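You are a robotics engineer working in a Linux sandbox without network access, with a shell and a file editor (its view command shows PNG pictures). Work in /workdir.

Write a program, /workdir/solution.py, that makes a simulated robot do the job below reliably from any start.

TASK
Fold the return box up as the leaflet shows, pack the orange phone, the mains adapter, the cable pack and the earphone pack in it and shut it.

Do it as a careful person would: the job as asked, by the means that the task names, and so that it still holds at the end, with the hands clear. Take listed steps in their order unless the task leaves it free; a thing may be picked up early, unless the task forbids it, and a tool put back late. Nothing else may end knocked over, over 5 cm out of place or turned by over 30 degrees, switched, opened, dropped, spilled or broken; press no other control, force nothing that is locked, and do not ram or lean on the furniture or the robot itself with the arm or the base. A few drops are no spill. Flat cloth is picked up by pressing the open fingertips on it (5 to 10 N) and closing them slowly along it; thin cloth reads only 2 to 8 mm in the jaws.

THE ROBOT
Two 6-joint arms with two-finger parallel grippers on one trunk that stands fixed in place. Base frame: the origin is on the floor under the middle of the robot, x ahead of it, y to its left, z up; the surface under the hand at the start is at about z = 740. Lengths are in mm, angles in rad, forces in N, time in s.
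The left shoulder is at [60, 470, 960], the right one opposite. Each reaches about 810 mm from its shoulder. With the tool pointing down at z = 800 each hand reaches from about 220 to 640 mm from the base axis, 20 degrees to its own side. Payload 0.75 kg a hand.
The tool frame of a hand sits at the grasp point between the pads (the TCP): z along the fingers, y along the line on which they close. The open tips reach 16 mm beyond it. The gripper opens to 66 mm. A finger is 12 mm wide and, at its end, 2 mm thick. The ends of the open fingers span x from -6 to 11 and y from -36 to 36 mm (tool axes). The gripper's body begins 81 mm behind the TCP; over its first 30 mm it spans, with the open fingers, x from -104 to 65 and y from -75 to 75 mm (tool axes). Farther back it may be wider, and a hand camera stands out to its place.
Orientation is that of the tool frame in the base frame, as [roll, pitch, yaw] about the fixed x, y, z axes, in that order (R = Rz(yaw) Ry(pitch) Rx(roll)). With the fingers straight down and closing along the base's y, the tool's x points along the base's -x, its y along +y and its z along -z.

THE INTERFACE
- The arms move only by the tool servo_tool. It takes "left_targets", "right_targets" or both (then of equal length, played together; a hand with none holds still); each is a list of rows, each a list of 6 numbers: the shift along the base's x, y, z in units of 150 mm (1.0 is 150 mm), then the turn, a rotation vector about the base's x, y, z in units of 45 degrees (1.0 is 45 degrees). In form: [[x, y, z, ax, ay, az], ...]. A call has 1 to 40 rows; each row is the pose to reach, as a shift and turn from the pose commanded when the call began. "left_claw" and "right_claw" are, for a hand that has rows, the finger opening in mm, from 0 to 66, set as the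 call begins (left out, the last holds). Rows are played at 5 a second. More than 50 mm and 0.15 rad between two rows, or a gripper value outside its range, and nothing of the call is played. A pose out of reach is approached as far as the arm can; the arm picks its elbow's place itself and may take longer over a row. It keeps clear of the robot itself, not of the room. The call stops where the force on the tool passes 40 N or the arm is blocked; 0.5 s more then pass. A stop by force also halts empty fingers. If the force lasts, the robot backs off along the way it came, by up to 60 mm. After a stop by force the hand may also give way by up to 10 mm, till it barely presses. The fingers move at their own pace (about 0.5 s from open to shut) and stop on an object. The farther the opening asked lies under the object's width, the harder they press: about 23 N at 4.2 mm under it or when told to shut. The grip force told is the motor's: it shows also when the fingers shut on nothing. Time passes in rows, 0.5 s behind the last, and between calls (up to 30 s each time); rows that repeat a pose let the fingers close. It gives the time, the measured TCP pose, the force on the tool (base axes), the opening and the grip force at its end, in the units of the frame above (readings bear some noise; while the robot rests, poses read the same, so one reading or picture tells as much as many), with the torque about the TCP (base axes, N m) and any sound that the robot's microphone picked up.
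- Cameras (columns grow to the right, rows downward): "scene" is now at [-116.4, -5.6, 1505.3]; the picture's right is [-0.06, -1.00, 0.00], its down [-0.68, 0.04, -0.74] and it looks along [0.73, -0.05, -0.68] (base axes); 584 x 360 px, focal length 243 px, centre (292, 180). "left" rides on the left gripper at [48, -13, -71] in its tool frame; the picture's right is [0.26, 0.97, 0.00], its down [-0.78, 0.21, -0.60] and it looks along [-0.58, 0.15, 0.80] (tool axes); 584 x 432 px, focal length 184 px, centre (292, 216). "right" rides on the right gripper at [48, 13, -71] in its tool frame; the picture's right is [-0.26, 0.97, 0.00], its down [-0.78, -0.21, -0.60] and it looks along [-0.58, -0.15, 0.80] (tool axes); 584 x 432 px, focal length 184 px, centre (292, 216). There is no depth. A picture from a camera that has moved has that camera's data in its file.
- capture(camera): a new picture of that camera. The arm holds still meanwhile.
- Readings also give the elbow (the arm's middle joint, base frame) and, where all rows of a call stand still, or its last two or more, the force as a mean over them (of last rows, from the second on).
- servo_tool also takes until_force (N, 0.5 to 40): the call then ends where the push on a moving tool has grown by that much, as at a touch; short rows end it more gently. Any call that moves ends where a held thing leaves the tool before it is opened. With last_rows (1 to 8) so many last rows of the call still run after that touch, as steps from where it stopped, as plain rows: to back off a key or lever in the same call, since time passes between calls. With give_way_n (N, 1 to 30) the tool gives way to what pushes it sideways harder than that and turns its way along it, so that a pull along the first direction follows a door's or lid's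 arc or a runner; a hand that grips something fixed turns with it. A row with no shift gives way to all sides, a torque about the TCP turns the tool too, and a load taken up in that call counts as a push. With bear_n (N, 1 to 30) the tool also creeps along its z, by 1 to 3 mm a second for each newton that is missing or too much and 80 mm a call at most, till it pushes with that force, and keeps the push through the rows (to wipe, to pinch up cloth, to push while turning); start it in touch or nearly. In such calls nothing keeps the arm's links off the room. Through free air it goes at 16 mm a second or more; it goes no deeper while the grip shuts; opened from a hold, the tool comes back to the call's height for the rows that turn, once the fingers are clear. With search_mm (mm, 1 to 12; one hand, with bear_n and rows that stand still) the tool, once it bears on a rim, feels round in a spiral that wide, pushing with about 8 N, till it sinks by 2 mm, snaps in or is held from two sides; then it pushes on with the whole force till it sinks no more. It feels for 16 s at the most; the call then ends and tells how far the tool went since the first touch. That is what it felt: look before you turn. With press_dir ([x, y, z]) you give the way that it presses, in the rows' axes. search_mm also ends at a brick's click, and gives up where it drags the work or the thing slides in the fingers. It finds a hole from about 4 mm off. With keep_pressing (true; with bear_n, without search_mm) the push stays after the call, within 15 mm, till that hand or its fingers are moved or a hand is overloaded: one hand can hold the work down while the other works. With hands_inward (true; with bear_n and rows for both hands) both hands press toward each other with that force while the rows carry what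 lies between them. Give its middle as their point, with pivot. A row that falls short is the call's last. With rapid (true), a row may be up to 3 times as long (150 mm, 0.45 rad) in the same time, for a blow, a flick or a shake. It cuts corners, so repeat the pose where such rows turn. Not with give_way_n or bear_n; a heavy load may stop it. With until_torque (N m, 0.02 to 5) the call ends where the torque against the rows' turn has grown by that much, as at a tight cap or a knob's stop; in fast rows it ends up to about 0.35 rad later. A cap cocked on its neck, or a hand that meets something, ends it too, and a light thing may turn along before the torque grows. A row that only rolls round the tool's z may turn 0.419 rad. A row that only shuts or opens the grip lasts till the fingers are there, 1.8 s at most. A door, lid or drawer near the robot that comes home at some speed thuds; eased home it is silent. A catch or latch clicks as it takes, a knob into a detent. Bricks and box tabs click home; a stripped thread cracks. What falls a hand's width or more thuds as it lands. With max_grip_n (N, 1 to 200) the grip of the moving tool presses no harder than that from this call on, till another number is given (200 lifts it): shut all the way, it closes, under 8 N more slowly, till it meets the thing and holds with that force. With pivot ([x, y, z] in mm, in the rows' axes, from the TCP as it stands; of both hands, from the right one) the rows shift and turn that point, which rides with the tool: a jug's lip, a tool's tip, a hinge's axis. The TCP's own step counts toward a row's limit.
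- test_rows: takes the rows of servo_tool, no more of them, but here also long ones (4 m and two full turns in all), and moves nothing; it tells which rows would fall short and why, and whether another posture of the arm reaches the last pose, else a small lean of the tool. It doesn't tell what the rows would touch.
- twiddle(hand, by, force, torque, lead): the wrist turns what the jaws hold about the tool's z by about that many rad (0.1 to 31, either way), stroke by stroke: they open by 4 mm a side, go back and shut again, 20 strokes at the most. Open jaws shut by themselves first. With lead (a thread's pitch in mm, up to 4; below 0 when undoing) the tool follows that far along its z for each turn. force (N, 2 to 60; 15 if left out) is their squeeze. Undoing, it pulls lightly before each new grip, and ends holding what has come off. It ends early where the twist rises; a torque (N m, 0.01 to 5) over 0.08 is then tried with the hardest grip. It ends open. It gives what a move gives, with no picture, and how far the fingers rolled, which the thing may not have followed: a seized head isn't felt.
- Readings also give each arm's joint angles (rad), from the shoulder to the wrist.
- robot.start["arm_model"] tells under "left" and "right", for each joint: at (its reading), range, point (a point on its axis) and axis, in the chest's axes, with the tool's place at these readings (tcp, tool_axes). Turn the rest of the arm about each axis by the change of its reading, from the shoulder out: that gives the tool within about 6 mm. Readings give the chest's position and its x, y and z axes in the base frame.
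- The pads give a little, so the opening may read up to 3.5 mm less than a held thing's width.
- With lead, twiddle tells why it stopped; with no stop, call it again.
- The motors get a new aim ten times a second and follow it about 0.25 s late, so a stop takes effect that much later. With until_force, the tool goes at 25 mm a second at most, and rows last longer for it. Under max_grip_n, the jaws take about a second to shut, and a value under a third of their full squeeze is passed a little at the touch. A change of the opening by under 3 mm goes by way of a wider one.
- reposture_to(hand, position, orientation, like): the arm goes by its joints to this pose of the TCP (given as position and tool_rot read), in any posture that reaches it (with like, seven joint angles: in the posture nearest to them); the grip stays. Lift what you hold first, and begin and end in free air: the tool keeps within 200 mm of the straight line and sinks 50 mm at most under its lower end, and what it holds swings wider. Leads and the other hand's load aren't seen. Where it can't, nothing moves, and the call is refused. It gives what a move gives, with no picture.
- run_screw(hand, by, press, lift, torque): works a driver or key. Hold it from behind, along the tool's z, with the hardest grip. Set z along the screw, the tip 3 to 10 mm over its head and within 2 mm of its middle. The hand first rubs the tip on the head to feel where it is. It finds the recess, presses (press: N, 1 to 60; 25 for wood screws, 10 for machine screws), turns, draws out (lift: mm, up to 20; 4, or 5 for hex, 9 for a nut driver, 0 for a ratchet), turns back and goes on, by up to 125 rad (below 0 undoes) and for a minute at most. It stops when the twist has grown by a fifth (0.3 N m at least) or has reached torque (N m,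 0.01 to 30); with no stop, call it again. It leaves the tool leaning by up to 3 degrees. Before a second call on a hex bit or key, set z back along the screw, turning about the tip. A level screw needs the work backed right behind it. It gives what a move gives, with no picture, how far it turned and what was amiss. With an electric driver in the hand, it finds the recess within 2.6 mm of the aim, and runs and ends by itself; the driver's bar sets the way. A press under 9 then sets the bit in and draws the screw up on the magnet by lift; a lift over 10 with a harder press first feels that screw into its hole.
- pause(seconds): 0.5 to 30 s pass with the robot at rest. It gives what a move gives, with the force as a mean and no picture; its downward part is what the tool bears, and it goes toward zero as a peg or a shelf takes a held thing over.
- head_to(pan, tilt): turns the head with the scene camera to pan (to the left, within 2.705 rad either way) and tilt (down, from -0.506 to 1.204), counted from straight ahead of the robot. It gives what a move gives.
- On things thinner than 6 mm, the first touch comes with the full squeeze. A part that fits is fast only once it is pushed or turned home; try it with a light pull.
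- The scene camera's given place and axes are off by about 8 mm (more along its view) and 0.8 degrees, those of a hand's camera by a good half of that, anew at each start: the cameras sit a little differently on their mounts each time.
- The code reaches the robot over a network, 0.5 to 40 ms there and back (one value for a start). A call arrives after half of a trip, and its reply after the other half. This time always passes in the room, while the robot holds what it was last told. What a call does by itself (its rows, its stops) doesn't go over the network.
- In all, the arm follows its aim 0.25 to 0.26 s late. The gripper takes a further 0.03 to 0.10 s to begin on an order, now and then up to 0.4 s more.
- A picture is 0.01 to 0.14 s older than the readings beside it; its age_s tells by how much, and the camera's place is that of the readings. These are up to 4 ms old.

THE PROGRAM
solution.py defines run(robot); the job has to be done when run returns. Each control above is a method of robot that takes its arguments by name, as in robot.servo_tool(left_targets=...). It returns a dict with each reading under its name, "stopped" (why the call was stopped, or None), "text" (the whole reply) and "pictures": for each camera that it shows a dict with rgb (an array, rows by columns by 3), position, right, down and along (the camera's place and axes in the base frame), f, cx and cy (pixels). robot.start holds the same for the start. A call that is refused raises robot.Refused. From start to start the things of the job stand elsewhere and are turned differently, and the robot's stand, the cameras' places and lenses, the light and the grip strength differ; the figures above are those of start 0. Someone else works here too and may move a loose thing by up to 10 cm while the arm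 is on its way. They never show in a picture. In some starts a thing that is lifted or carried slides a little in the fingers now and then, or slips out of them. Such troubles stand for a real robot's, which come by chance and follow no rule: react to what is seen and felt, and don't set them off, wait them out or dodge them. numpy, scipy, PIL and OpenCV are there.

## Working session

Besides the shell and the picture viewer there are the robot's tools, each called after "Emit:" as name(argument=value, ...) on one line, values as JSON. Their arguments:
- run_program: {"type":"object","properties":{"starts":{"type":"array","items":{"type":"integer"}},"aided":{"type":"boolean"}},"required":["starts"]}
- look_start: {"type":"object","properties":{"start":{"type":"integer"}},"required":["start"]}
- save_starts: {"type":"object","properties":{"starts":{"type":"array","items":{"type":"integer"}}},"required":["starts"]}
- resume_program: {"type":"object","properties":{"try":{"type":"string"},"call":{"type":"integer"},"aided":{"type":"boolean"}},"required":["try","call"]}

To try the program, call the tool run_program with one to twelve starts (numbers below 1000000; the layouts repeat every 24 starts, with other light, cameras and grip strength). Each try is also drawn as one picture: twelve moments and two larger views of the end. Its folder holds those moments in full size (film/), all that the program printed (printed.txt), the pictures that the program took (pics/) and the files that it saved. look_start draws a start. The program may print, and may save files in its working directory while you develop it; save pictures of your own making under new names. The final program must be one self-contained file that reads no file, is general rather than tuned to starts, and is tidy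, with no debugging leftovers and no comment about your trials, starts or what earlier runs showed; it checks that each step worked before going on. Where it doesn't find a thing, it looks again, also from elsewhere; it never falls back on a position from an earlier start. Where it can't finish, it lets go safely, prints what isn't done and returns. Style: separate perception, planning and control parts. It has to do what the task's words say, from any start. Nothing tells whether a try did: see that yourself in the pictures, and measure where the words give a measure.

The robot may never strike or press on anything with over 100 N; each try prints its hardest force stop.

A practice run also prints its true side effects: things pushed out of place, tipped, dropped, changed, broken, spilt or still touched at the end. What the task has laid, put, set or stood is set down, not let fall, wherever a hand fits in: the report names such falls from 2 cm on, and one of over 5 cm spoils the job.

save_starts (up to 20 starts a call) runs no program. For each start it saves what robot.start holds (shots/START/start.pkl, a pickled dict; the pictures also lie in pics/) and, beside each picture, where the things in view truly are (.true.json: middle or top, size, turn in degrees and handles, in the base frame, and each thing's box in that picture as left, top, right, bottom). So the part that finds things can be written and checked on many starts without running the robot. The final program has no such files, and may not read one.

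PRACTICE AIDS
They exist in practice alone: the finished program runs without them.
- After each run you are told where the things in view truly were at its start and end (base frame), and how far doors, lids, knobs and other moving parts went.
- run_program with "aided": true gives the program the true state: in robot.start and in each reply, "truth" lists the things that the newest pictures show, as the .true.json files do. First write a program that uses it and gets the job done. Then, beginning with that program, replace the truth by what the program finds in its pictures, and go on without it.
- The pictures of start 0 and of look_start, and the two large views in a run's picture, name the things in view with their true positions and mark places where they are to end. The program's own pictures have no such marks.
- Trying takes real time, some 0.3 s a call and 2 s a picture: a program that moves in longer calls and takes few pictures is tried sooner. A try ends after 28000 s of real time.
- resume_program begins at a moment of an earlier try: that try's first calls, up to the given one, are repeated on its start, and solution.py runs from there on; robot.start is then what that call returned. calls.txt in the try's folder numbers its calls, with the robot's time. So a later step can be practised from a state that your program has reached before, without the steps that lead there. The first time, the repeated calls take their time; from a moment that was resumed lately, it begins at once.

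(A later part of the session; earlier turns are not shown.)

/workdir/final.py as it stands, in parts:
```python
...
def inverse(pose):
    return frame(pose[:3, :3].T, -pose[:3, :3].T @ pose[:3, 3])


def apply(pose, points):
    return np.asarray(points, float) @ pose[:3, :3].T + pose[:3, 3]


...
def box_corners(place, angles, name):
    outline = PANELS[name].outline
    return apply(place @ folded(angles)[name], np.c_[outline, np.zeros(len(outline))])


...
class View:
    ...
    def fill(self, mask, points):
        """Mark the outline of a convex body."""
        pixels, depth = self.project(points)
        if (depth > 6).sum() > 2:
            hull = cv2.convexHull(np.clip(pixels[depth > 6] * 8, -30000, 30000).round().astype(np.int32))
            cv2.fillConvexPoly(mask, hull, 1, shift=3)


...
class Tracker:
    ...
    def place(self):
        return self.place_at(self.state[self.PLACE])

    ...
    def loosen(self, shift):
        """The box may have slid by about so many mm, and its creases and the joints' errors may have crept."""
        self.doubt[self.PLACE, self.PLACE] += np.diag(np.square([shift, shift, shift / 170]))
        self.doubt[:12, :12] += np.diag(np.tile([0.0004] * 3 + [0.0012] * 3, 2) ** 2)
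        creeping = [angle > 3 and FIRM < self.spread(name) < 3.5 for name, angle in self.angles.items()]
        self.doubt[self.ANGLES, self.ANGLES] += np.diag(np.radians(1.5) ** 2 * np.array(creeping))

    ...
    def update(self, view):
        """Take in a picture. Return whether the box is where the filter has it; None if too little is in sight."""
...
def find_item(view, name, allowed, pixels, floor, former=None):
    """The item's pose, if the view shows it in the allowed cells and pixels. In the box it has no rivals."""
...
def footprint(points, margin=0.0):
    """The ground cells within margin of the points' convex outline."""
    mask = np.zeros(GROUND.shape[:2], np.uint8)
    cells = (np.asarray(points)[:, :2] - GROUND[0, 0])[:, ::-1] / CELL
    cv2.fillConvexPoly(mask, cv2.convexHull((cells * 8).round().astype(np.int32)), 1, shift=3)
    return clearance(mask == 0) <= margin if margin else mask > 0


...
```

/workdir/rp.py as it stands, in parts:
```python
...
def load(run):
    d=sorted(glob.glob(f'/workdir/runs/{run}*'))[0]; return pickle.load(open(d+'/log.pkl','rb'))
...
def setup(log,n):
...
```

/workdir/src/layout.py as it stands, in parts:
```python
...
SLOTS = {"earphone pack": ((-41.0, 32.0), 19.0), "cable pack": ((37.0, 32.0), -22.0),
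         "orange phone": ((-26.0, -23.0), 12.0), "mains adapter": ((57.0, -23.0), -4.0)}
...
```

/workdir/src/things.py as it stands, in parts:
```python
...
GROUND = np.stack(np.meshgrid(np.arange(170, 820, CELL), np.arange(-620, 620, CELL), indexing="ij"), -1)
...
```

```bash
cd /workdir && cat t21.py && cat rp.py && python build.py
```

```text
from rp import *
from layout import *
log=load('102_start306')
for lk in log[2]:
    if not (lk['where'].endswith('pack') or lk['where'].endswith('pick') and lk['n']>660): continue
    e,v,_=setup(log,lk['n']); b=e.box; b.loosen(lk['shift']); b.update(v); T=lk['true']
    name=list(e.items)[0]
    name=max((n for n in SLOTS if np.abs(apply(inverse(T.place),T.items[n]['centre']))[:2].max()<90),key=list(SLOTS).index)
    base=box_corners(b.place,{},'base'); ins=np.zeros(v.light.shape,np.uint8); v.fill(ins,np.vstack([base,base+30*UP]))
    P=find_item(v,name,footprint(base)&(np.linalg.norm(GROUND-e.items[name][:2,3],axis=2)<35),ins>0,TABLE_Z+3,e.items[name])
    print(lk['n'],name,None if P is None else (apply(inverse(b.place),P[:3,3])-apply(inverse(T.place),T.items[name]['centre']))[:2].round(1),v.note)
"""replay looks: rp.py RUN n [n ...]  -> v/a.png"""
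import sys,pickle,glob; sys.path.insert(0,'/workdir/src')
from devjob import *
import eyes as E, ctl
from eyes import *
np.set_printoptions(precision=2,suppress=True,linewidth=200)
def load(run):
    d=sorted(glob.glob(f'/workdir/runs/{run}*'))[0]; return pickle.load(open(d+'/log.pkl','rb'))
class R: 
    def __init__(s,start): s.start=start
def setup(log,n):
    st,calls,looks=log; lk=[l for l in looks if l['n']==n][0]; sn=lk['snap']
    if 'pictures' not in st or 'left' not in st['pictures']: st=pickle.load(open('/workdir/shots/0/start.pkl','rb'))
    arms=ctl.Arms(R(st)); e=Eyes(R(st),arms); b=e.box
    b.state,b.doubt,b.mirror,b.greys,b.finger_fits=sn['state'].copy(),sn['doubt'].copy(),sn['mirror'],dict(sn['greys']),dict(sn['fits']); e.items=dict(sn['items'])
    if 'mounts' in sn: b.mounts=sn['mounts']; b.outline.table_edge=sn['edge']
    for h,(q,o,w,f) in sn['arms'].items(): a=arms[h]; a.q,a.offsets,a.opening,a.free=q,o,w,f
    b.greys={k:(g if isinstance(g,tuple) else (g,0.)) for k,g in b.greys.items()}
    p=dict(lk['pic']); p['rgb']=cv2.imdecode(p['rgb'],1)
    v=b.view(lk['camera'],p,[item_corners(k,P,2.) for k,P in e.items.items()]); v.raw=p['rgb']
    return e,v,lk
def overlay(b,v,k=2,names=None):
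    im=cv2.resize(np.clip(v.raw*1.3,0,255).astype(np.uint8),None,fx=k,fy=k,interpolation=cv2.INTER_CUBIC)
    bl=cv2.resize(v.blind,None,fx=k,fy=k,interpolation=0)>0; im[bl]=im[bl]*0.7+np.array([0,0,50])
    ed=b.outline.seen(v,b.place,b.angles,names or b.known_panels())
    if len(ed.free):
        sh,found=match_edges(v,ed,1.5+2*ed.error)
        for p,f,ok in zip(ed.pixels,ed.free,found):
            cv2.circle(im,tuple(((p+.5)*k).round().astype(int).tolist()),2 if f else 1,((0,255,0) if ok else (255,0,0)) if f else ((0,255,255) if ok else (255,0,255)),-1)
    return im
def sheet(ims,name='/workdir/v/a.png',cols=2):
    h=max(i.shape[0] for i in ims); w=max(i.shape[1] for i in ims); cols=min(cols,len(ims))
    out=np.zeros((h*((len(ims)+cols-1)//cols),w*cols,3),np.uint8)
    for k,i in enumerate(ims): out[k//cols*h:k//cols*h+i.shape[0],k%cols*w:k%cols*w+i.shape[1]]=i
    cv2.imwrite(name,out[...,::-1])
if __name__=='__main__':
    log=load(sys.argv[1]); ims=[]
    for n in map(int,sys.argv[2:]):
        e,v,lk=setup(log,n); b=e.box; b.note=None
        b.loosen(lk.get('shift',3.)); r=b.update(v); print(n,r,b.fit.count,round(b.fit.share,2),b.note,lk['true'])
        print('   ',{abbr(k):(round(a),round(b.spread(k))) for k,a in b.angles.items() if a>2 or b.spread(k)>3})
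        if not r: b.refine(v,b.known_panels())
        ims.append(overlay(b,v,2 if len(sys.argv)<5 else 1.4))
    sheet(ims)
2579 lines; 0 over 120
```

```bash
cd /workdir && cp final.py solution.py && cat src/eyes.py && grep -n "def loosen" -A22 src/see.py && grep -n "def update" -A60 src/see.py
```

```text
from things import *


class Eyes:
    """Takes the pictures, and keeps track of the box, the items and the table."""

    HEAD_POSES = ((0.0, 0.85), (0.25, 0.9), (-0.25, 0.9), (0.0, 0.7))

    def __init__(self, robot, arms):
        self.robot, self.arms = robot, arms
        self.box = Tracker(robot.start, arms)
        self.table, self.scene, self.head = None, None, None
        self.items, self.last_seen, self.ruled_out = {}, {}, {}

    def take(self, camera):
        picture = self.robot.capture(camera=camera)["pictures"][camera]
        return self.box.view(camera, picture, [item_corners(name, pose, 2.0) for name, pose in self.items.items()])

    def follow_box(self, view, shift):
        """Fit the box to a view. True if it fits, False if not, None if too little of it is in sight."""
        for slid in (shift, 12.0):
            self.box.loosen(slid)
            seen = self.box.update(view)
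            if seen is not False:
                break
        for hand in HANDS:
            self.arms[hand].recalibrate(self.box.state[self.box.JOINTS[hand]])
        return seen

    def look(self, camera, shift=3.0):
        return self.follow_box(self.take(camera), shift)

    def scenes(self):
        """Views of the whole table, each from another pose of the head."""
        for pan, tilt in self.HEAD_POSES:
            if self.head != (pan, tilt):
                self.robot.head_to(pan=pan, tilt=tilt)
                self.head = pan, tilt
            self.scene = self.take("scene")
            yield self.scene

    def find_blank(self):
        return any(self.box.find_blank(view) for view in self.scenes())

    def find_box(self, shift):
        """Find the box again after it was worked on or moved."""
        spots = [self.box.state[self.box.PLACE].copy()]
        return any(self.follow_box(view, shift) or self.box.find(view, spots, 140, 1.0) for view in self.scenes())

    def read_table(self):
        beside = box_footprint([self.box.place], self.box.angles, 40.0)
        self.table = Table(self.scene, beside | self.table.bare if self.table else beside, self.table)
        self.box.outline.table_edge = self.table.edge

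    def floors(self, view):
        """The heights at which an item may lie, each with its part of the ground grid and of the picture."""
        base = box_corners(self.box.place, {}, "base")
        panels, inside = np.zeros((2, *view.light.shape), np.uint8)
        for name in PANELS:
            view.fill(panels, box_corners(self.box.place, self.box.angles, name))
        view.fill(inside, np.vstack([base, base + 30 * UP]))
        top = (clearance(self.table.top) > 6) & ~footprint(base) & (GROUND[..., 0] < 720)
        return ((TABLE_Z, top, (panels == 0) & self.table.pixels(view)),
                (TABLE_Z + 2 * HALF_CARD, footprint(base), inside > 0))

    def search(self, view, name, within=True):
        """Look for an item, first on the floor on which it last lay."""
        former = self.items.get(name, self.last_seen.get(name))
        others = [footprint(item_corners(other, pose)) for other, pose in self.items.items() if other != name]
        for floor, cells, pixels in self.floors(view)[::-1 if former is not None and in_box(former) else 1]:
            cells = cells & within & ~np.any(others, 0)
            pose = find_item(view, name, cells, pixels, floor, former) if cells.any() else None
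            if pose is not None:
                self.items[name] = pose
                return True
        return False

    def find_items(self, names):
        """Find the items in the last scene view, or else in new ones; return those that stay unseen."""
        self.last_seen.update({name: self.items.pop(name) for name in names if name in self.items})
        within = {name: np.logical_not(self.ruled_out.pop(name, False)) for name in names}
        missing = [name for name in names if not self.search(self.scene, name, within[name])]
        for view in self.scenes() if missing else ():
            self.follow_box(view, 1.0)
            missing = [name for name in missing if not self.search(view, name, within[name])]
            if not missing:
                break
        return missing

    def see_item(self, hand, name):
        """Refine an item's pose with a hand's camera, searching farther out if it has been moved."""
        view = self.take(hand)
        self.follow_box(view, 0.5)
        distance = np.linalg.norm(GROUND - self.items[name][:2, 3], axis=2)
        if self.search(view, name, distance < 35) or self.search(view, name, distance < 150):
            return True
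        self.ruled_out[name] = distance < 25
        return False

    def see_held(self, hand, name, pose):
        """How far a level item that should be at pose has slid along itself in the hand."""
        self.items[name] = pose
        view = self.take(hand)
        if not self.follow_box(view, 1.5):
            self.find_box(8.0)
        return slid_by(view, name, pose)
292:    def loosen(self, shift):
293-        """The box may have slid by about so many mm, and its creases and the joints' errors may have crept."""
294-        self.doubt[self.PLACE, self.PLACE] += np.diag(np.square([shift, shift, shift / 170]))
295-        self.doubt[:12, :12] += np.diag(np.tile([0.0004] * 3 + [0.0012] * 3, 2) ** 2)
296-        creeping = [angle > 3 and FIRM < self.spread(name) < 3.5 for name, angle in self.angles.items()]
297-        self.doubt[self.ANGLES, self.ANGLES] += np.diag(np.radians(1.5) ** 2 * np.array(creeping))
298-
299-    def moved_to(self, place, shift):
300-        self.reset(self.PLACE, [*place[:2, 3], np.arctan2(place[1, 1], place[0, 1])], [shift, shift, shift / 170])
301-
302-    def aim(self, view):
303-        """Give the view its true pose; return how that pose changes with the state."""
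304-        mount, shake = self.state[self.MOUNT[view.camera]], self.state[self.SHAKE]
305-        pose, change = view.given, np.zeros((6, len(self.state)))
306-        if view.camera in HANDS:
307-            chain, links = self.arms[view.camera].chain, []
308-            tool = chain.forward(view.joints + self.state[self.JOINTS[view.camera]], links)[0]
309-            pose = tool @ self.mounts[view.camera]
310-            change[:, self.JOINTS[view.camera]] = np.vstack([np.cross(links[1], pose[:3, 3] - links[0]).T, links[1].T])
311-        change[:, self.MOUNT[view.camera]] = np.kron(np.eye(2), pose[:3, :3])
312-        change[:, self.SHAKE] = np.eye(6)
313-        view.pose = displaced(pose @ frame(rot(mount[3:]), mount[:3]), shake)
314-        return change
448:    def update(self, view):
449-        """Take in a picture. Return whether the box is where the filter has it; None if too little is in sight."""
450-        before = self.state.copy(), self.doubt.copy()
451-        if len(self.known_panels()) < len(PANELS):
452-            sways = self.sways(2 * self.refine(view, self.known_panels()).doubt + 0.1 * self.doubt)
453-            if view.camera == "scene" and min(self.spread("back wall"), self.spread("lid")) > 2 * self.KNOWN:
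454-                self.search_run(view, ["back wall", "lid"], LID_SHAPES, sways[:1])
455-            if min(self.spread(name) for name in FRONT) > self.KNOWN:
456-                self.search_run(view, FRONT, FRONT_SHAPES, sways[:40])
457-            for name in CREASES:
458-                if self.spread(name) > self.KNOWN and PANELS[name].parent in self.known_panels():
459-                    self.search(view, name, sways)
460-            self.state[:self.ANGLES.start] = before[0][:self.ANGLES.start]
461-        fit = self.refine(view, self.known_panels())
462-        self.fit = fit  # dev
463-        if fit.count < 15 or fit.share < 0.6:
464-            self.state, self.doubt = before
465-            self.aim(view)
466-            return None if fit.count < 15 else False
467-        self.doubt = fit.doubt
468-        return True
469-
470-    def best_spot(self, view, spot, span, turn, step):
471-        """The place near spot where the box's outline best parts card from the rest, and its score."""
472-        edges = self.outline.seen(view, self.place_at(spot), self.angles, self.known_panels())
473-        every = np.flatnonzero(edges.free)[::2]
474-        out = edges.slope[every] / np.linalg.norm(edges.slope[every], axis=1)[:, None]
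475-        probes = np.r_[edges.points[every] - step * out, edges.points[every] + step * out] - [*spot[:2], 0]
476-        signs = np.repeat([1.0, -1.0], len(every)) / max(len(every), 1)
477-        shifts = block(np.arange(-span, span + 1, step), np.arange(-span, span + 1, step), 0) + [*spot[:2], 0]
478-        card = (view.card - 0.5) * (1 - view.blind)
479-        best = (-1.0, spot)
480-        for angle in np.arange(-turn, turn + 1e-3, step / 170):
481-            scores = sample(card, view.project(shifts[:, None] + probes @ rot(UP * angle).T)[0]) @ signs
482-            if scores.max() > best[0]:
483-                best = (scores.max(), np.r_[shifts[scores.argmax(), :2], spot[2] + angle])
484-        return best
485-
486-    def find(self, view, spots, span, turn):
487-        """Search a scene picture for the box around the given spots; tell whether it was found."""
488-        rough = [self.best_spot(view, spot, span, turn, 14.0)[1] for spot in spots]
489-        _, spot = max((self.best_spot(view, spot, 20, 0.12, 5.0) for spot in rough), key=lambda found: found[0])
490-        before = self.state.copy(), self.doubt.copy()
491-        self.reset(self.PLACE, spot, [8.0, 8.0, 0.05])
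492-        if self.update(view):
493-            return True
494-        self.state, self.doubt = before
495-        return False
496-
497-    def find_blank(self, view):
498-        spots = [np.array([400.0, -60 * side, side * np.pi / 2]) for side in (-1, 1)]
499-        if not self.find(view, spots, 168, 0.9):
500-            return False
501-        self.mirror = -np.sign(np.sin(self.state[self.PLACE][2]))
502-        return True
```

```bash
cd /workdir && cat src/job.py && grep -n "def slot_pose" -B12 -A50 src/layout.py
```

```text
from eyes import *
from folder import *
from packer import *


class Unfinished(Exception):
    """The job cannot go on."""


class Job:
    """The steps in the leaflet's order. Each is checked in the pictures and tried again if it did not take."""

    def __init__(self, robot):
        self.arms = Arms(robot)
        self.eyes = Eyes(robot, self.arms)
        self.hands = Hands(self.arms, self.eyes)
        self.packer = Packer(self.hands)
        self.box, self.folder, self.layout = self.eyes.box, None, None
        self.packed = []

    def review(self):
        """With the hands out of the way, look the box over."""
        self.hands.park()
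        if not self.eyes.find_box(5.0):
            raise Unfinished("the box is not in sight")

    def step(self, task, done, work, tries=4, needed=True):
        """Work till done(n) holds; it may ask for less after n tries."""
        for count in range(tries + 1):
            if done(count):
                return
            if count < tries:
                try:
                    work()
                    self.review()
                except Trouble as trouble:
                    print(f"Trouble while trying to {task}: {trouble}")
                    self.box.mistrust()
                    self.hands.withdraw()
                    self.review()
        if needed:
            raise Unfinished(f"could not {task}")

    def lies_at(self, place, count):
        miss = difference(place, self.box.place)
        return np.linalg.norm(miss[:2]) < 7 + 3 * count and np.degrees(abs(miss[5])) < 3 + 1.5 * count

    def short(self, names, angle):
        return [name for name in names if self.box.angles[name] < angle or not self.box.knows([name])]

    def stands(self, names, angle, slack=3.0):
        return lambda count: not self.short(names, angle - slack * count)

    def find_loose_items(self):
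        self.eyes.read_table()
        missing = self.eyes.find_items([name for name in ITEMS if name not in self.packed])
        if missing:
            print("Not in sight:", ", ".join(missing))

    def get_ready(self):
        """Find the blank, and let each hand's camera learn its arm's errors from it."""
        self.hands.park()
        if not self.eyes.find_blank():
            raise Unfinished("the blank is not in sight")
        for hand in HANDS:
            for pose in survey_poses(hand, apply(self.box.place, [0, 61, 0])):
                self.arms.go({hand: pose}, rest=2)
                self.eyes.look(hand, 0.0)
            self.arms.go({hand: PARKING[hand]})
        self.review()
        self.find_loose_items()
        self.folder = Folder(self.hands)
        self.layout = Layout(self.eyes.table, self.box, self.eyes.items)

    def make_room(self):
        def in_the_way():
            area, items = self.layout.work_area(), self.eyes.items
            return [name for name, pose in items.items() if (footprint(item_corners(name, pose)) & area).any()]

        def is_clear(count):
            if count:
                self.find_loose_items()
            return not in_the_way()

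        self.step("make room for the blank", is_clear,
                  lambda: self.packer.set_aside(in_the_way()[0], self.layout.work_area()), 7, needed=False)

    def place_blank(self):
        self.step("lay the blank straight", lambda count: self.lies_at(self.layout.home, count),
                  lambda: self.folder.drag_blank(self.layout.home), needed=False)

    def keep_blank(self, slack=4):
        if not self.lies_at(self.layout.home, slack):
            self.place_blank()

    def place_box(self, place):
        self.step("slide the box", lambda count: self.lies_at(place, count),
                  lambda: self.folder.slide_box(place), 3, needed=False)

    def fold_sides(self):
        def work():
            self.keep_blank(2)
            self.folder.fold_side(side)

        for side in SIDES:
            self.step(f"fold up the {side} side", self.stands([f"{side} side"], 83), work, 5)

    def fold_ears(self):
        front, back = ([f"{side} {end} ear" for side in SIDES] for end in ("front", "back"))
        self.keep_blank()
        self.step("fold in the back ears", self.stands(back, 84),
                  lambda: self.folder.fold_back_ears(self.short(back, 84)))
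        self.step("fold in the front ears", self.stands(front, 72),
                  lambda: self.folder.fold_front_ears(self.short(front, 72)))

    def fold_front(self):
        self.keep_blank()
        self.step("lock the front wall", lambda count: self.folder.clicks() and not self.short(["front wall"], 80),
                  self.folder.fold_front, 4)
        for name, angle in LOCKED.items():
            self.box.expect(name, angle, FIRM / 2)

    def crease_lid(self):
        self.place_box(self.layout.lid)
        for side in SIDES:
            self.step(f"crease the {side} wing", self.stands([f"{side} wing"], 91, 1.5),
                      lambda: self.folder.crease_wing(side), 5)
        self.step("crease the flap", self.stands(["flap"], 58), self.folder.crease_flap, 5)

    def raise_back(self):
        ears = [f"{side} back ear" for side in SIDES]
        self.place_box(self.layout.closing)
        self.step("square the back ears", self.stands(ears, 89, 2.0),
                  lambda: self.folder.fold_back_ears(self.short(ears, 89)), 2, needed=False)
        self.step("raise the back wall", self.stands(["back wall"], 34, 2.0), self.folder.raise_back)

    def pack_item(self, name):
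        def is_in(count):
            if name in self.packer.spans:
                return True
            self.find_loose_items()
            return name in self.eyes.items and lies_inside(name, self.eyes.items[name], self.box.place, count / 2)

        def work():
            if name not in self.eyes.items:
                raise Trouble(f"the {name} is not in sight")
            pose = self.eyes.items[name]
            hand = nearer_hand(pose)
            if packing_grip(name, pose, hand, self.arms[hand].chain):
                self.packer.pack(name, hand)
            else:
                self.packer.set_aside(name, box_footprint([self.box.place], self.box.angles, 50.0))

        self.step(f"pack the {name}", is_in, work, 8)
        self.packed.append(name)

    def pack(self):
        self.place_box(self.layout.packing)
        for name in SLOTS:
            self.pack_item(name)
        self.eyes.items.clear()
        self.place_box(self.layout.closing)

    def shut(self):
        def work():
            self.folder.shut()
            self.review()
            self.folder.inspect_lid()

        self.step("shut the box", lambda count: self.folder.lid_gap < 0.8 + 0.5 * count, work)

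    STAGES = ("get_ready", "make_room", "place_blank", "fold_sides", "fold_ears", "fold_front", "crease_lid",
              "raise_back", "pack", "shut")


def run(robot):
    job, stages = Job(robot), list(Job.STAGES)
    try:
        while stages:
            getattr(job, stages[0])()
            stages.pop(0)
    except Exception as reason:
        job.hands.withdraw()
        print(f"Stopped: {reason}. Not done: {', '.join(stages).replace('_', ' ')}.")
    else:
        print("The box is folded, packed and shut.")
129-            pose = upright(x, y, heading(grip.item[:3, 0]) + turn, TABLE_Z)
130-            if at_cells(room, apply(pose, outline)).min() < margin:
131-                continue
132-            tool, outward = grip.tool_for(pose), (pose[:3, 3] - SHOULDERS[grip.hand]) * [1, 1, 0]
133-            later = Grip(grip.name, pose, grip.hand, SLOTS[grip.name][1])
134-            if (at_cells(finger_room, grip.fingertips(tool, grip.width + 8)).min() > 0
135-                    and tool[:3, 0] @ unit(outward) < 0.5
136-                    and reachable(chain, tool) and reachable(chain, later.tool, 25.0, 0.36)):
137-                return pose
138-    return None
139-
140-
141:def slot_pose(name, place, hand, beside=None):
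142-    """The item's pose in the box, with its x on the shoulder's side; beside is the span that its neighbour fills."""
143-    (x, y), _ = SLOTS[name]
144-    sign = np.sign(place[:2, 0] @ (SHOULDERS[hand] - place[:3, 3])[:2])
145-    x *= sign
146-    if beside is not None:
147-        side = -np.sign(sum(beside))
148-        x = side * ((max(side * beside) + WING_EDGE) / 2 + 1)
149-    middle = apply(place, [x, y, HALF_CARD])
150-    return upright(*middle[:2], heading(sign * place[:3, 0]), middle[2])
151-
152-
153-def span_in_box(name, pose, place):
154-    x = apply(inverse(place), item_corners(name, pose))[:, 0]
155-    return np.array([x.min(), x.max()])
156-
157-
158-def fills_slot(name, pose, slot, place):
159-    """Whether the item keeps clear of the wings and of its neighbour's room."""
160-    span, wanted = span_in_box(name, pose, place), span_in_box(name, slot, place)
161-    clear = np.abs(span).max() < WING_EDGE - 0.5 and abs(span.mean()) > abs(wanted.mean()) - 5
162-    return clear and lies_inside(name, pose, place)
163-
164-
165-def lies_inside(name, pose, place, slack=0.0):
166-    """Whether the item lies on the base and leaves room for the flap."""
167-    x, y, _ = apply(inverse(place), item_corners(name, pose)).T
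168-    return np.abs(x).max() < 93 + slack and -60 - slack < y.min() and y.max() < 80
169-
170-
171-def gate_pose(name, place, hand):
172-    """Where an item waits beside the box before it goes over the side wall."""
173-    slot = slot_pose(name, place, hand)
174-    sign = np.sign(slot[:3, 0] @ place[:3, 0])
175-    return frame(slot[:3, :3], apply(place, [sign * (125 + ITEMS[name][0] / 2), -10, -HALF_CARD]))
```

```bash
cd /workdir && cat > t22.py <<'EOF'
from rp import *
from layout import *
import glob,os
from multiprocessing import Pool
def one(d):
    log=pickle.load(open(d+'/log.pkl','rb')); out=[]
    for lk in log[2]:
        if not lk['where'].endswith('pack') or lk['camera']=='scene': continue
        row=[]
        T=lk['true']
        for sh in (0.5,2.5,5.,8.):
            e,v,_=setup(log,lk['n']); b=e.box; p0=b.place.copy(); b.loosen(sh); r=b.update(v)
            if r is False: b.loosen(12.); r=b.update(v)
            try: name=max((n for n in SLOTS if n in T.items and np.abs(apply(inverse(T.place),T.items[n]['centre']))[:2].max()<90),key=list(SLOTS).index)
            except ValueError: break
            if name not in e.items: break
            base=box_corners(b.place,{},'base'); ins=np.zeros(v.light.shape,np.uint8); v.fill(ins,np.vstack([base,base+30*UP]))
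            P=find_item(v,name,footprint(base)&(np.linalg.norm(GROUND-e.items[name][:2,3],axis=2)<35),ins>0,TABLE_Z+2*HALF_CARD,e.items[name])
            err=None if P is None else (apply(inverse(b.place),P[:3,3])-apply(inverse(T.place),T.items[name]['centre']))[:2].round(1)
            row.append(f"{r} {b.fit.share:.2f} {err}")
        if row: out.append(f"{os.path.basename(d)} {lk['n']} {name[:8]:8} "+' | '.join(row))
    return out
with Pool(8) as p:
    for o in p.map(one,sorted(glob.glob('runs/103_*'))): print('\n'.join(o))
EOF
nproc; time python t22.py
```

```text
2
103_start154 633 earphone True 0.96 [-1.3  0.8] | True 0.96 [-1.4  0.9] | True 0.96 [-1.4  0.8] | True 0.96 [-1.3  0.9]
103_start154 666 cable pa True 0.96 [-1.  -0.3] | True 0.96 [-1.1 -0.3] | True 0.96 [-1.1 -0.4] | True 0.96 [-1.1 -0.4]
103_start154 690 orange p True 1.00 [ 2.9 -0.3] | True 1.00 [1.7 0.1] | True 0.97 [ 2.5 -0.1] | True 1.00 [ 3.1 -0.5]
103_start154 740 mains ad True 0.94 [-0.7 -0.2] | True 0.93 [-0.9  0.2] | True 0.93 [-0.9  0.2] | True 0.93 [-0.9  0.2]
103_start309 630 earphone True 0.98 [-1.6  0.8] | True 0.98 [-1.9  0.8] | True 0.98 [-2.   0.8] | True 0.98 [-2.   0.6]
103_start309 648 cable pa True 0.90 [-0.5  1. ] | True 0.90 [-0.4  1. ] | True 0.90 [-0.4  1.1] | True 0.90 [-0.3  1. ]
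103_start309 666 orange p True 1.00 [0.6 1. ] | True 1.00 [0.  0.9] | True 1.00 [0.5 1. ] | True 1.00 [0.6 1. ]
103_start309 681 orange p True 1.00 [0.4 0.7] | True 1.00 [0.4 0.7] | True 1.00 [0.5 0.9] | True 1.00 [0.5 0.8]
103_start309 699 mains ad True 0.90 [-0.8  0. ] | True 0.91 [-0.8  0.5] | True 0.91 [-0.8  0.5] | True 0.91 [-0.8  0.6]
103_start318 619 earphone True 0.93 [-1.9  0.5] | True 0.93 [-1.8  0.5] | True 0.95 [-1.8  0.5] | True 0.95 [-1.8  0.5]
103_start318 637 cable pa True 0.96 [-0.7 -0.1] | True 0.94 [-0.6  0.3] | True 0.94 [-0.5  0.4] | True 0.94 [-0.8  0.4]
103_start318 655 orange p True 1.00 [ 1.7 -0.1] | True 1.00 [2.5 0.1] | True 1.00 [2.8 0. ] | True 1.00 [3.1 0. ]
103_start318 673 mains ad True 0.94 [-1.5 -0.3] | True 0.93 [-1.5  0.1] | True 0.93 [-1.5  0.2] | True 0.93 [-1.5  0.2]
103_start319 608 earphone True 0.98 [-1.6  0.9] | True 0.98 [-1.5  0.8] | True 0.98 [-1.7  0.9] | True 0.98 [-1.6  0.9]
103_start319 626 cable pa True 0.95 [-1.   0.2] | True 0.93 [-0.9  0.4] | True 0.96 [-0.9  0.3] | True 0.95 [-0.9  0.4]
103_start319 644 orange p True 1.00 [-0.4  0.5] | True 1.00 [-0.2  0.3] | True 1.00 [0.2 0.3] | True 1.00 [0.  0.5]
103_start319 662 mains ad True 0.90 [-1.8  1. ] | True 0.90 [-1.8  1.5] | True 0.90 [-1.9  1.4] | True 0.90 [-1.9  1.5]
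103_start320 605 earphone True 0.97 [-1.6  0.5] | True 0.95 [-1.6  0.6] | True 0.95 [-1.6  0.6] | True 0.95 [-1.6  0.5]
103_start320 623 cable pa True 0.92 [-0.2  0.1] | True 0.92 [0.1 0.4] | True 0.94 [0.3 0.4] | True 0.94 [0.4 0.3]
103_start320 642 orange p True 1.00 [-0.8  0.7] | True 1.00 [-0.7  1.4] | True 1.00 [-0.4  1.5] | True 1.00 [-0.3  1.5]
103_start320 660 mains ad True 0.93 [-0.8  0.3] | True 0.93 [-0.8  0.5] | True 0.93 [-0.8  0.6] | True 0.93 [-0.9  0.6]
103_start321 767 earphone True 0.80 [ 0.5 -5.9] | True 0.82 [ 0.4 -5.9] | True 0.81 [-0.2 -5.2] | True 0.81 [-0.8 -4.8]
103_start321 800 cable pa True 0.72 [ 1.  -5.4] | True 0.71 [ 1.  -5.3] | True 0.87 [ 2.5 -5.7] | True 0.90 [ 3.2 -6.1]
103_start321 818 orange p True 1.00 [ 1.2 -0.5] | True 1.00 [ 0.7 -0.9] | True 1.00 [ 1.1 -0.6] | True 1.00 [ 1.1 -0.7]
103_start321 836 mains ad True 0.96 [ 1.4 -0.8] | True 0.97 [ 1.7 -0.1] | True 0.97 [1.6 0. ] | True 0.97 [1.7 0. ]
103_start321 851 mains ad True 0.95 [ 0.8 -0.2] | True 0.96 [0.9 0.3] | True 0.96 [0.9 0.4] | True 0.96 [0.9 0.3]
103_start322 670 earphone True 0.92 [-1.8  0. ] | True 0.92 [-1.   0.2] | True 0.92 [-0.8  0.1] | True 0.94 [-0.7  0.2]
103_start322 688 cable pa True 0.91 [-0.7 -0.2] | True 0.91 [-0.7 -0.2] | True 0.93 [-0.7 -0.2] | True 0.94 [-0.8 -0.2]
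103_start322 706 orange p True 1.00 [1.4 0.6] | True 1.00 [1.2 0.5] | True 1.00 [1.3 0.6] | True 1.00 [1.6 0.6]
103_start322 724 mains ad True 0.95 [-1.2  0.2] | True 0.94 [-1.2  0.7] | True 0.94 [-1.2  0.7] | True 0.94 [-1.2  0.7]
103_start323 654 earphone True 0.94 [-0.5  1.5] | True 0.94 [-1.2  1.4] | True 0.90 [-1.6  1.3] | True 0.90 [-1.7  1.3]
103_start323 714 cable pa True 0.93 [-0.8  1. ] | True 0.95 [-0.5  1.1] | True 0.95 [-0.3  1.3] | True 0.95 [-0.3  1.3]
103_start323 732 orange p True 1.00 [1.8 0.6] | True 1.00 [1.4 0.6] | True 1.00 [1.8 0.6] | True 1.00 [1.9 0.6]
103_start323 750 mains ad True 0.93 [-1.3  0.8] | True 0.94 [-1.2  1.2] | True 0.93 [-1.2  1.3] | True 0.93 [-1.3  1.4]
103_start324 581 earphone True 1.00 [-1.2  0.6] | True 1.00 [-1.2  0.7] | True 1.00 [-1.3  0.7] | True 1.00 [-1.4  0.8]
103_start324 599 cable pa True 0.92 [ 1.3 -0.2] | True 0.96 [ 0.4 -0.2] | True 0.96 [ 0.4 -0.3] | True 0.96 [ 0.4 -0.2]
103_start324 617 orange p True 1.00 [-0.   0.7] | True 1.00 [0.  0.9] | True 1.00 [0.1 0.9] | True 1.00 [-0.2  0.8]
103_start324 640 mains ad True 0.90 [-1.5 -0.2] | True 0.91 [-1.5  0.3] | True 0.91 [-1.5  0.3] | True 0.91 [-1.5  0.4]
103_start325 591 earphone True 0.65 [8.4 0.1] | True 0.93 [-1.9  0.3] | True 0.93 [-2.7  0.2] | True 0.93 [-2.8  0.1]
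103_start325 624 cable pa True 0.97 [-1.3 -0. ] | True 0.95 [-1.2  0.2] | True 0.95 [-1.1  0.3] | True 0.95 [-1.1  0.2]
103_start325 642 orange p True 1.00 [0.  1.4] | True 1.00 [-0.1  1.5] | True 1.00 [-0.   1.5] | True 1.00 [0.1 1.5]
103_start325 676 mains ad True 0.91 [-1.2 -0.4] | True 0.93 [-1.2  0.3] | True 0.93 [-1.2  0.4] | True 0.93 [-1.1  0.4]
real	0m38.453s
user	1m10.805s
sys	0m3.768s
```

```bash
cd /workdir && python rp.py 103_start321 767 800 && grep -n "PLACED\|Trouble" runs/103_start321/out.txt
```

```text
767 True 45 0.8 None [370 1 285.0] FW90 WT80 IW99 BW42 lid7 flap67? NS89 NFE90? NBE89 nw100 FS89 FFE90? FBE99 fw100?
    {'FW': (90, 0), 'WT': (84, 0), 'IW': (96, 0), 'BW': (38, 3), 'lid': (12, 4), 'flap': (70, 3), 'NS': (89, 0), 'NFE': (90, 0), 'NBE': (90, 2), 'nw': (99, 4), 'FS': (91, 2), 'FFE': (90, 0), 'FBE': (101, 2), 'fw': (106, 4)}
800 True 64 0.72 None [370 1 285.0] FW90 WT80 IW99 BW42 lid7 flap67? NS89? NFE90? NBE89 nw100? FS89 FFE90 FBE98 fw100
    {'FW': (90, 0), 'WT': (84, 0), 'IW': (96, 0), 'BW': (37, 3), 'lid': (7, 3), 'flap': (76, 4), 'NS': (89, 0), 'NFE': (90, 0), 'NBE': (92, 2), 'nw': (100, 4), 'FS': (92, 2), 'FFE': (90, 0), 'FBE': (100, 2), 'fw': (114, 3)}
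34:  !! Trouble while trying to fold up the far side: a finger came down on something
121:    PLACED earphone pack [ 9.7 72.1] 40.9 true [40.5 41.2 10.5]
138:    PLACED cable pack [-72.8  -2.4] -37.6 true [-38.6  38.8  11.5]
149:    PLACED orange phone [-79.5  28.9] -25.3 true [-26.5 -15.7   9.5]
160:    PLACED mains adapter [27.9 78.6] 53.3 true [ 51.8 -20.3  12.5]
169:    PLACED mains adapter [34.1 84.2] 59.1 true [ 58.3 -20.   12.5]
```

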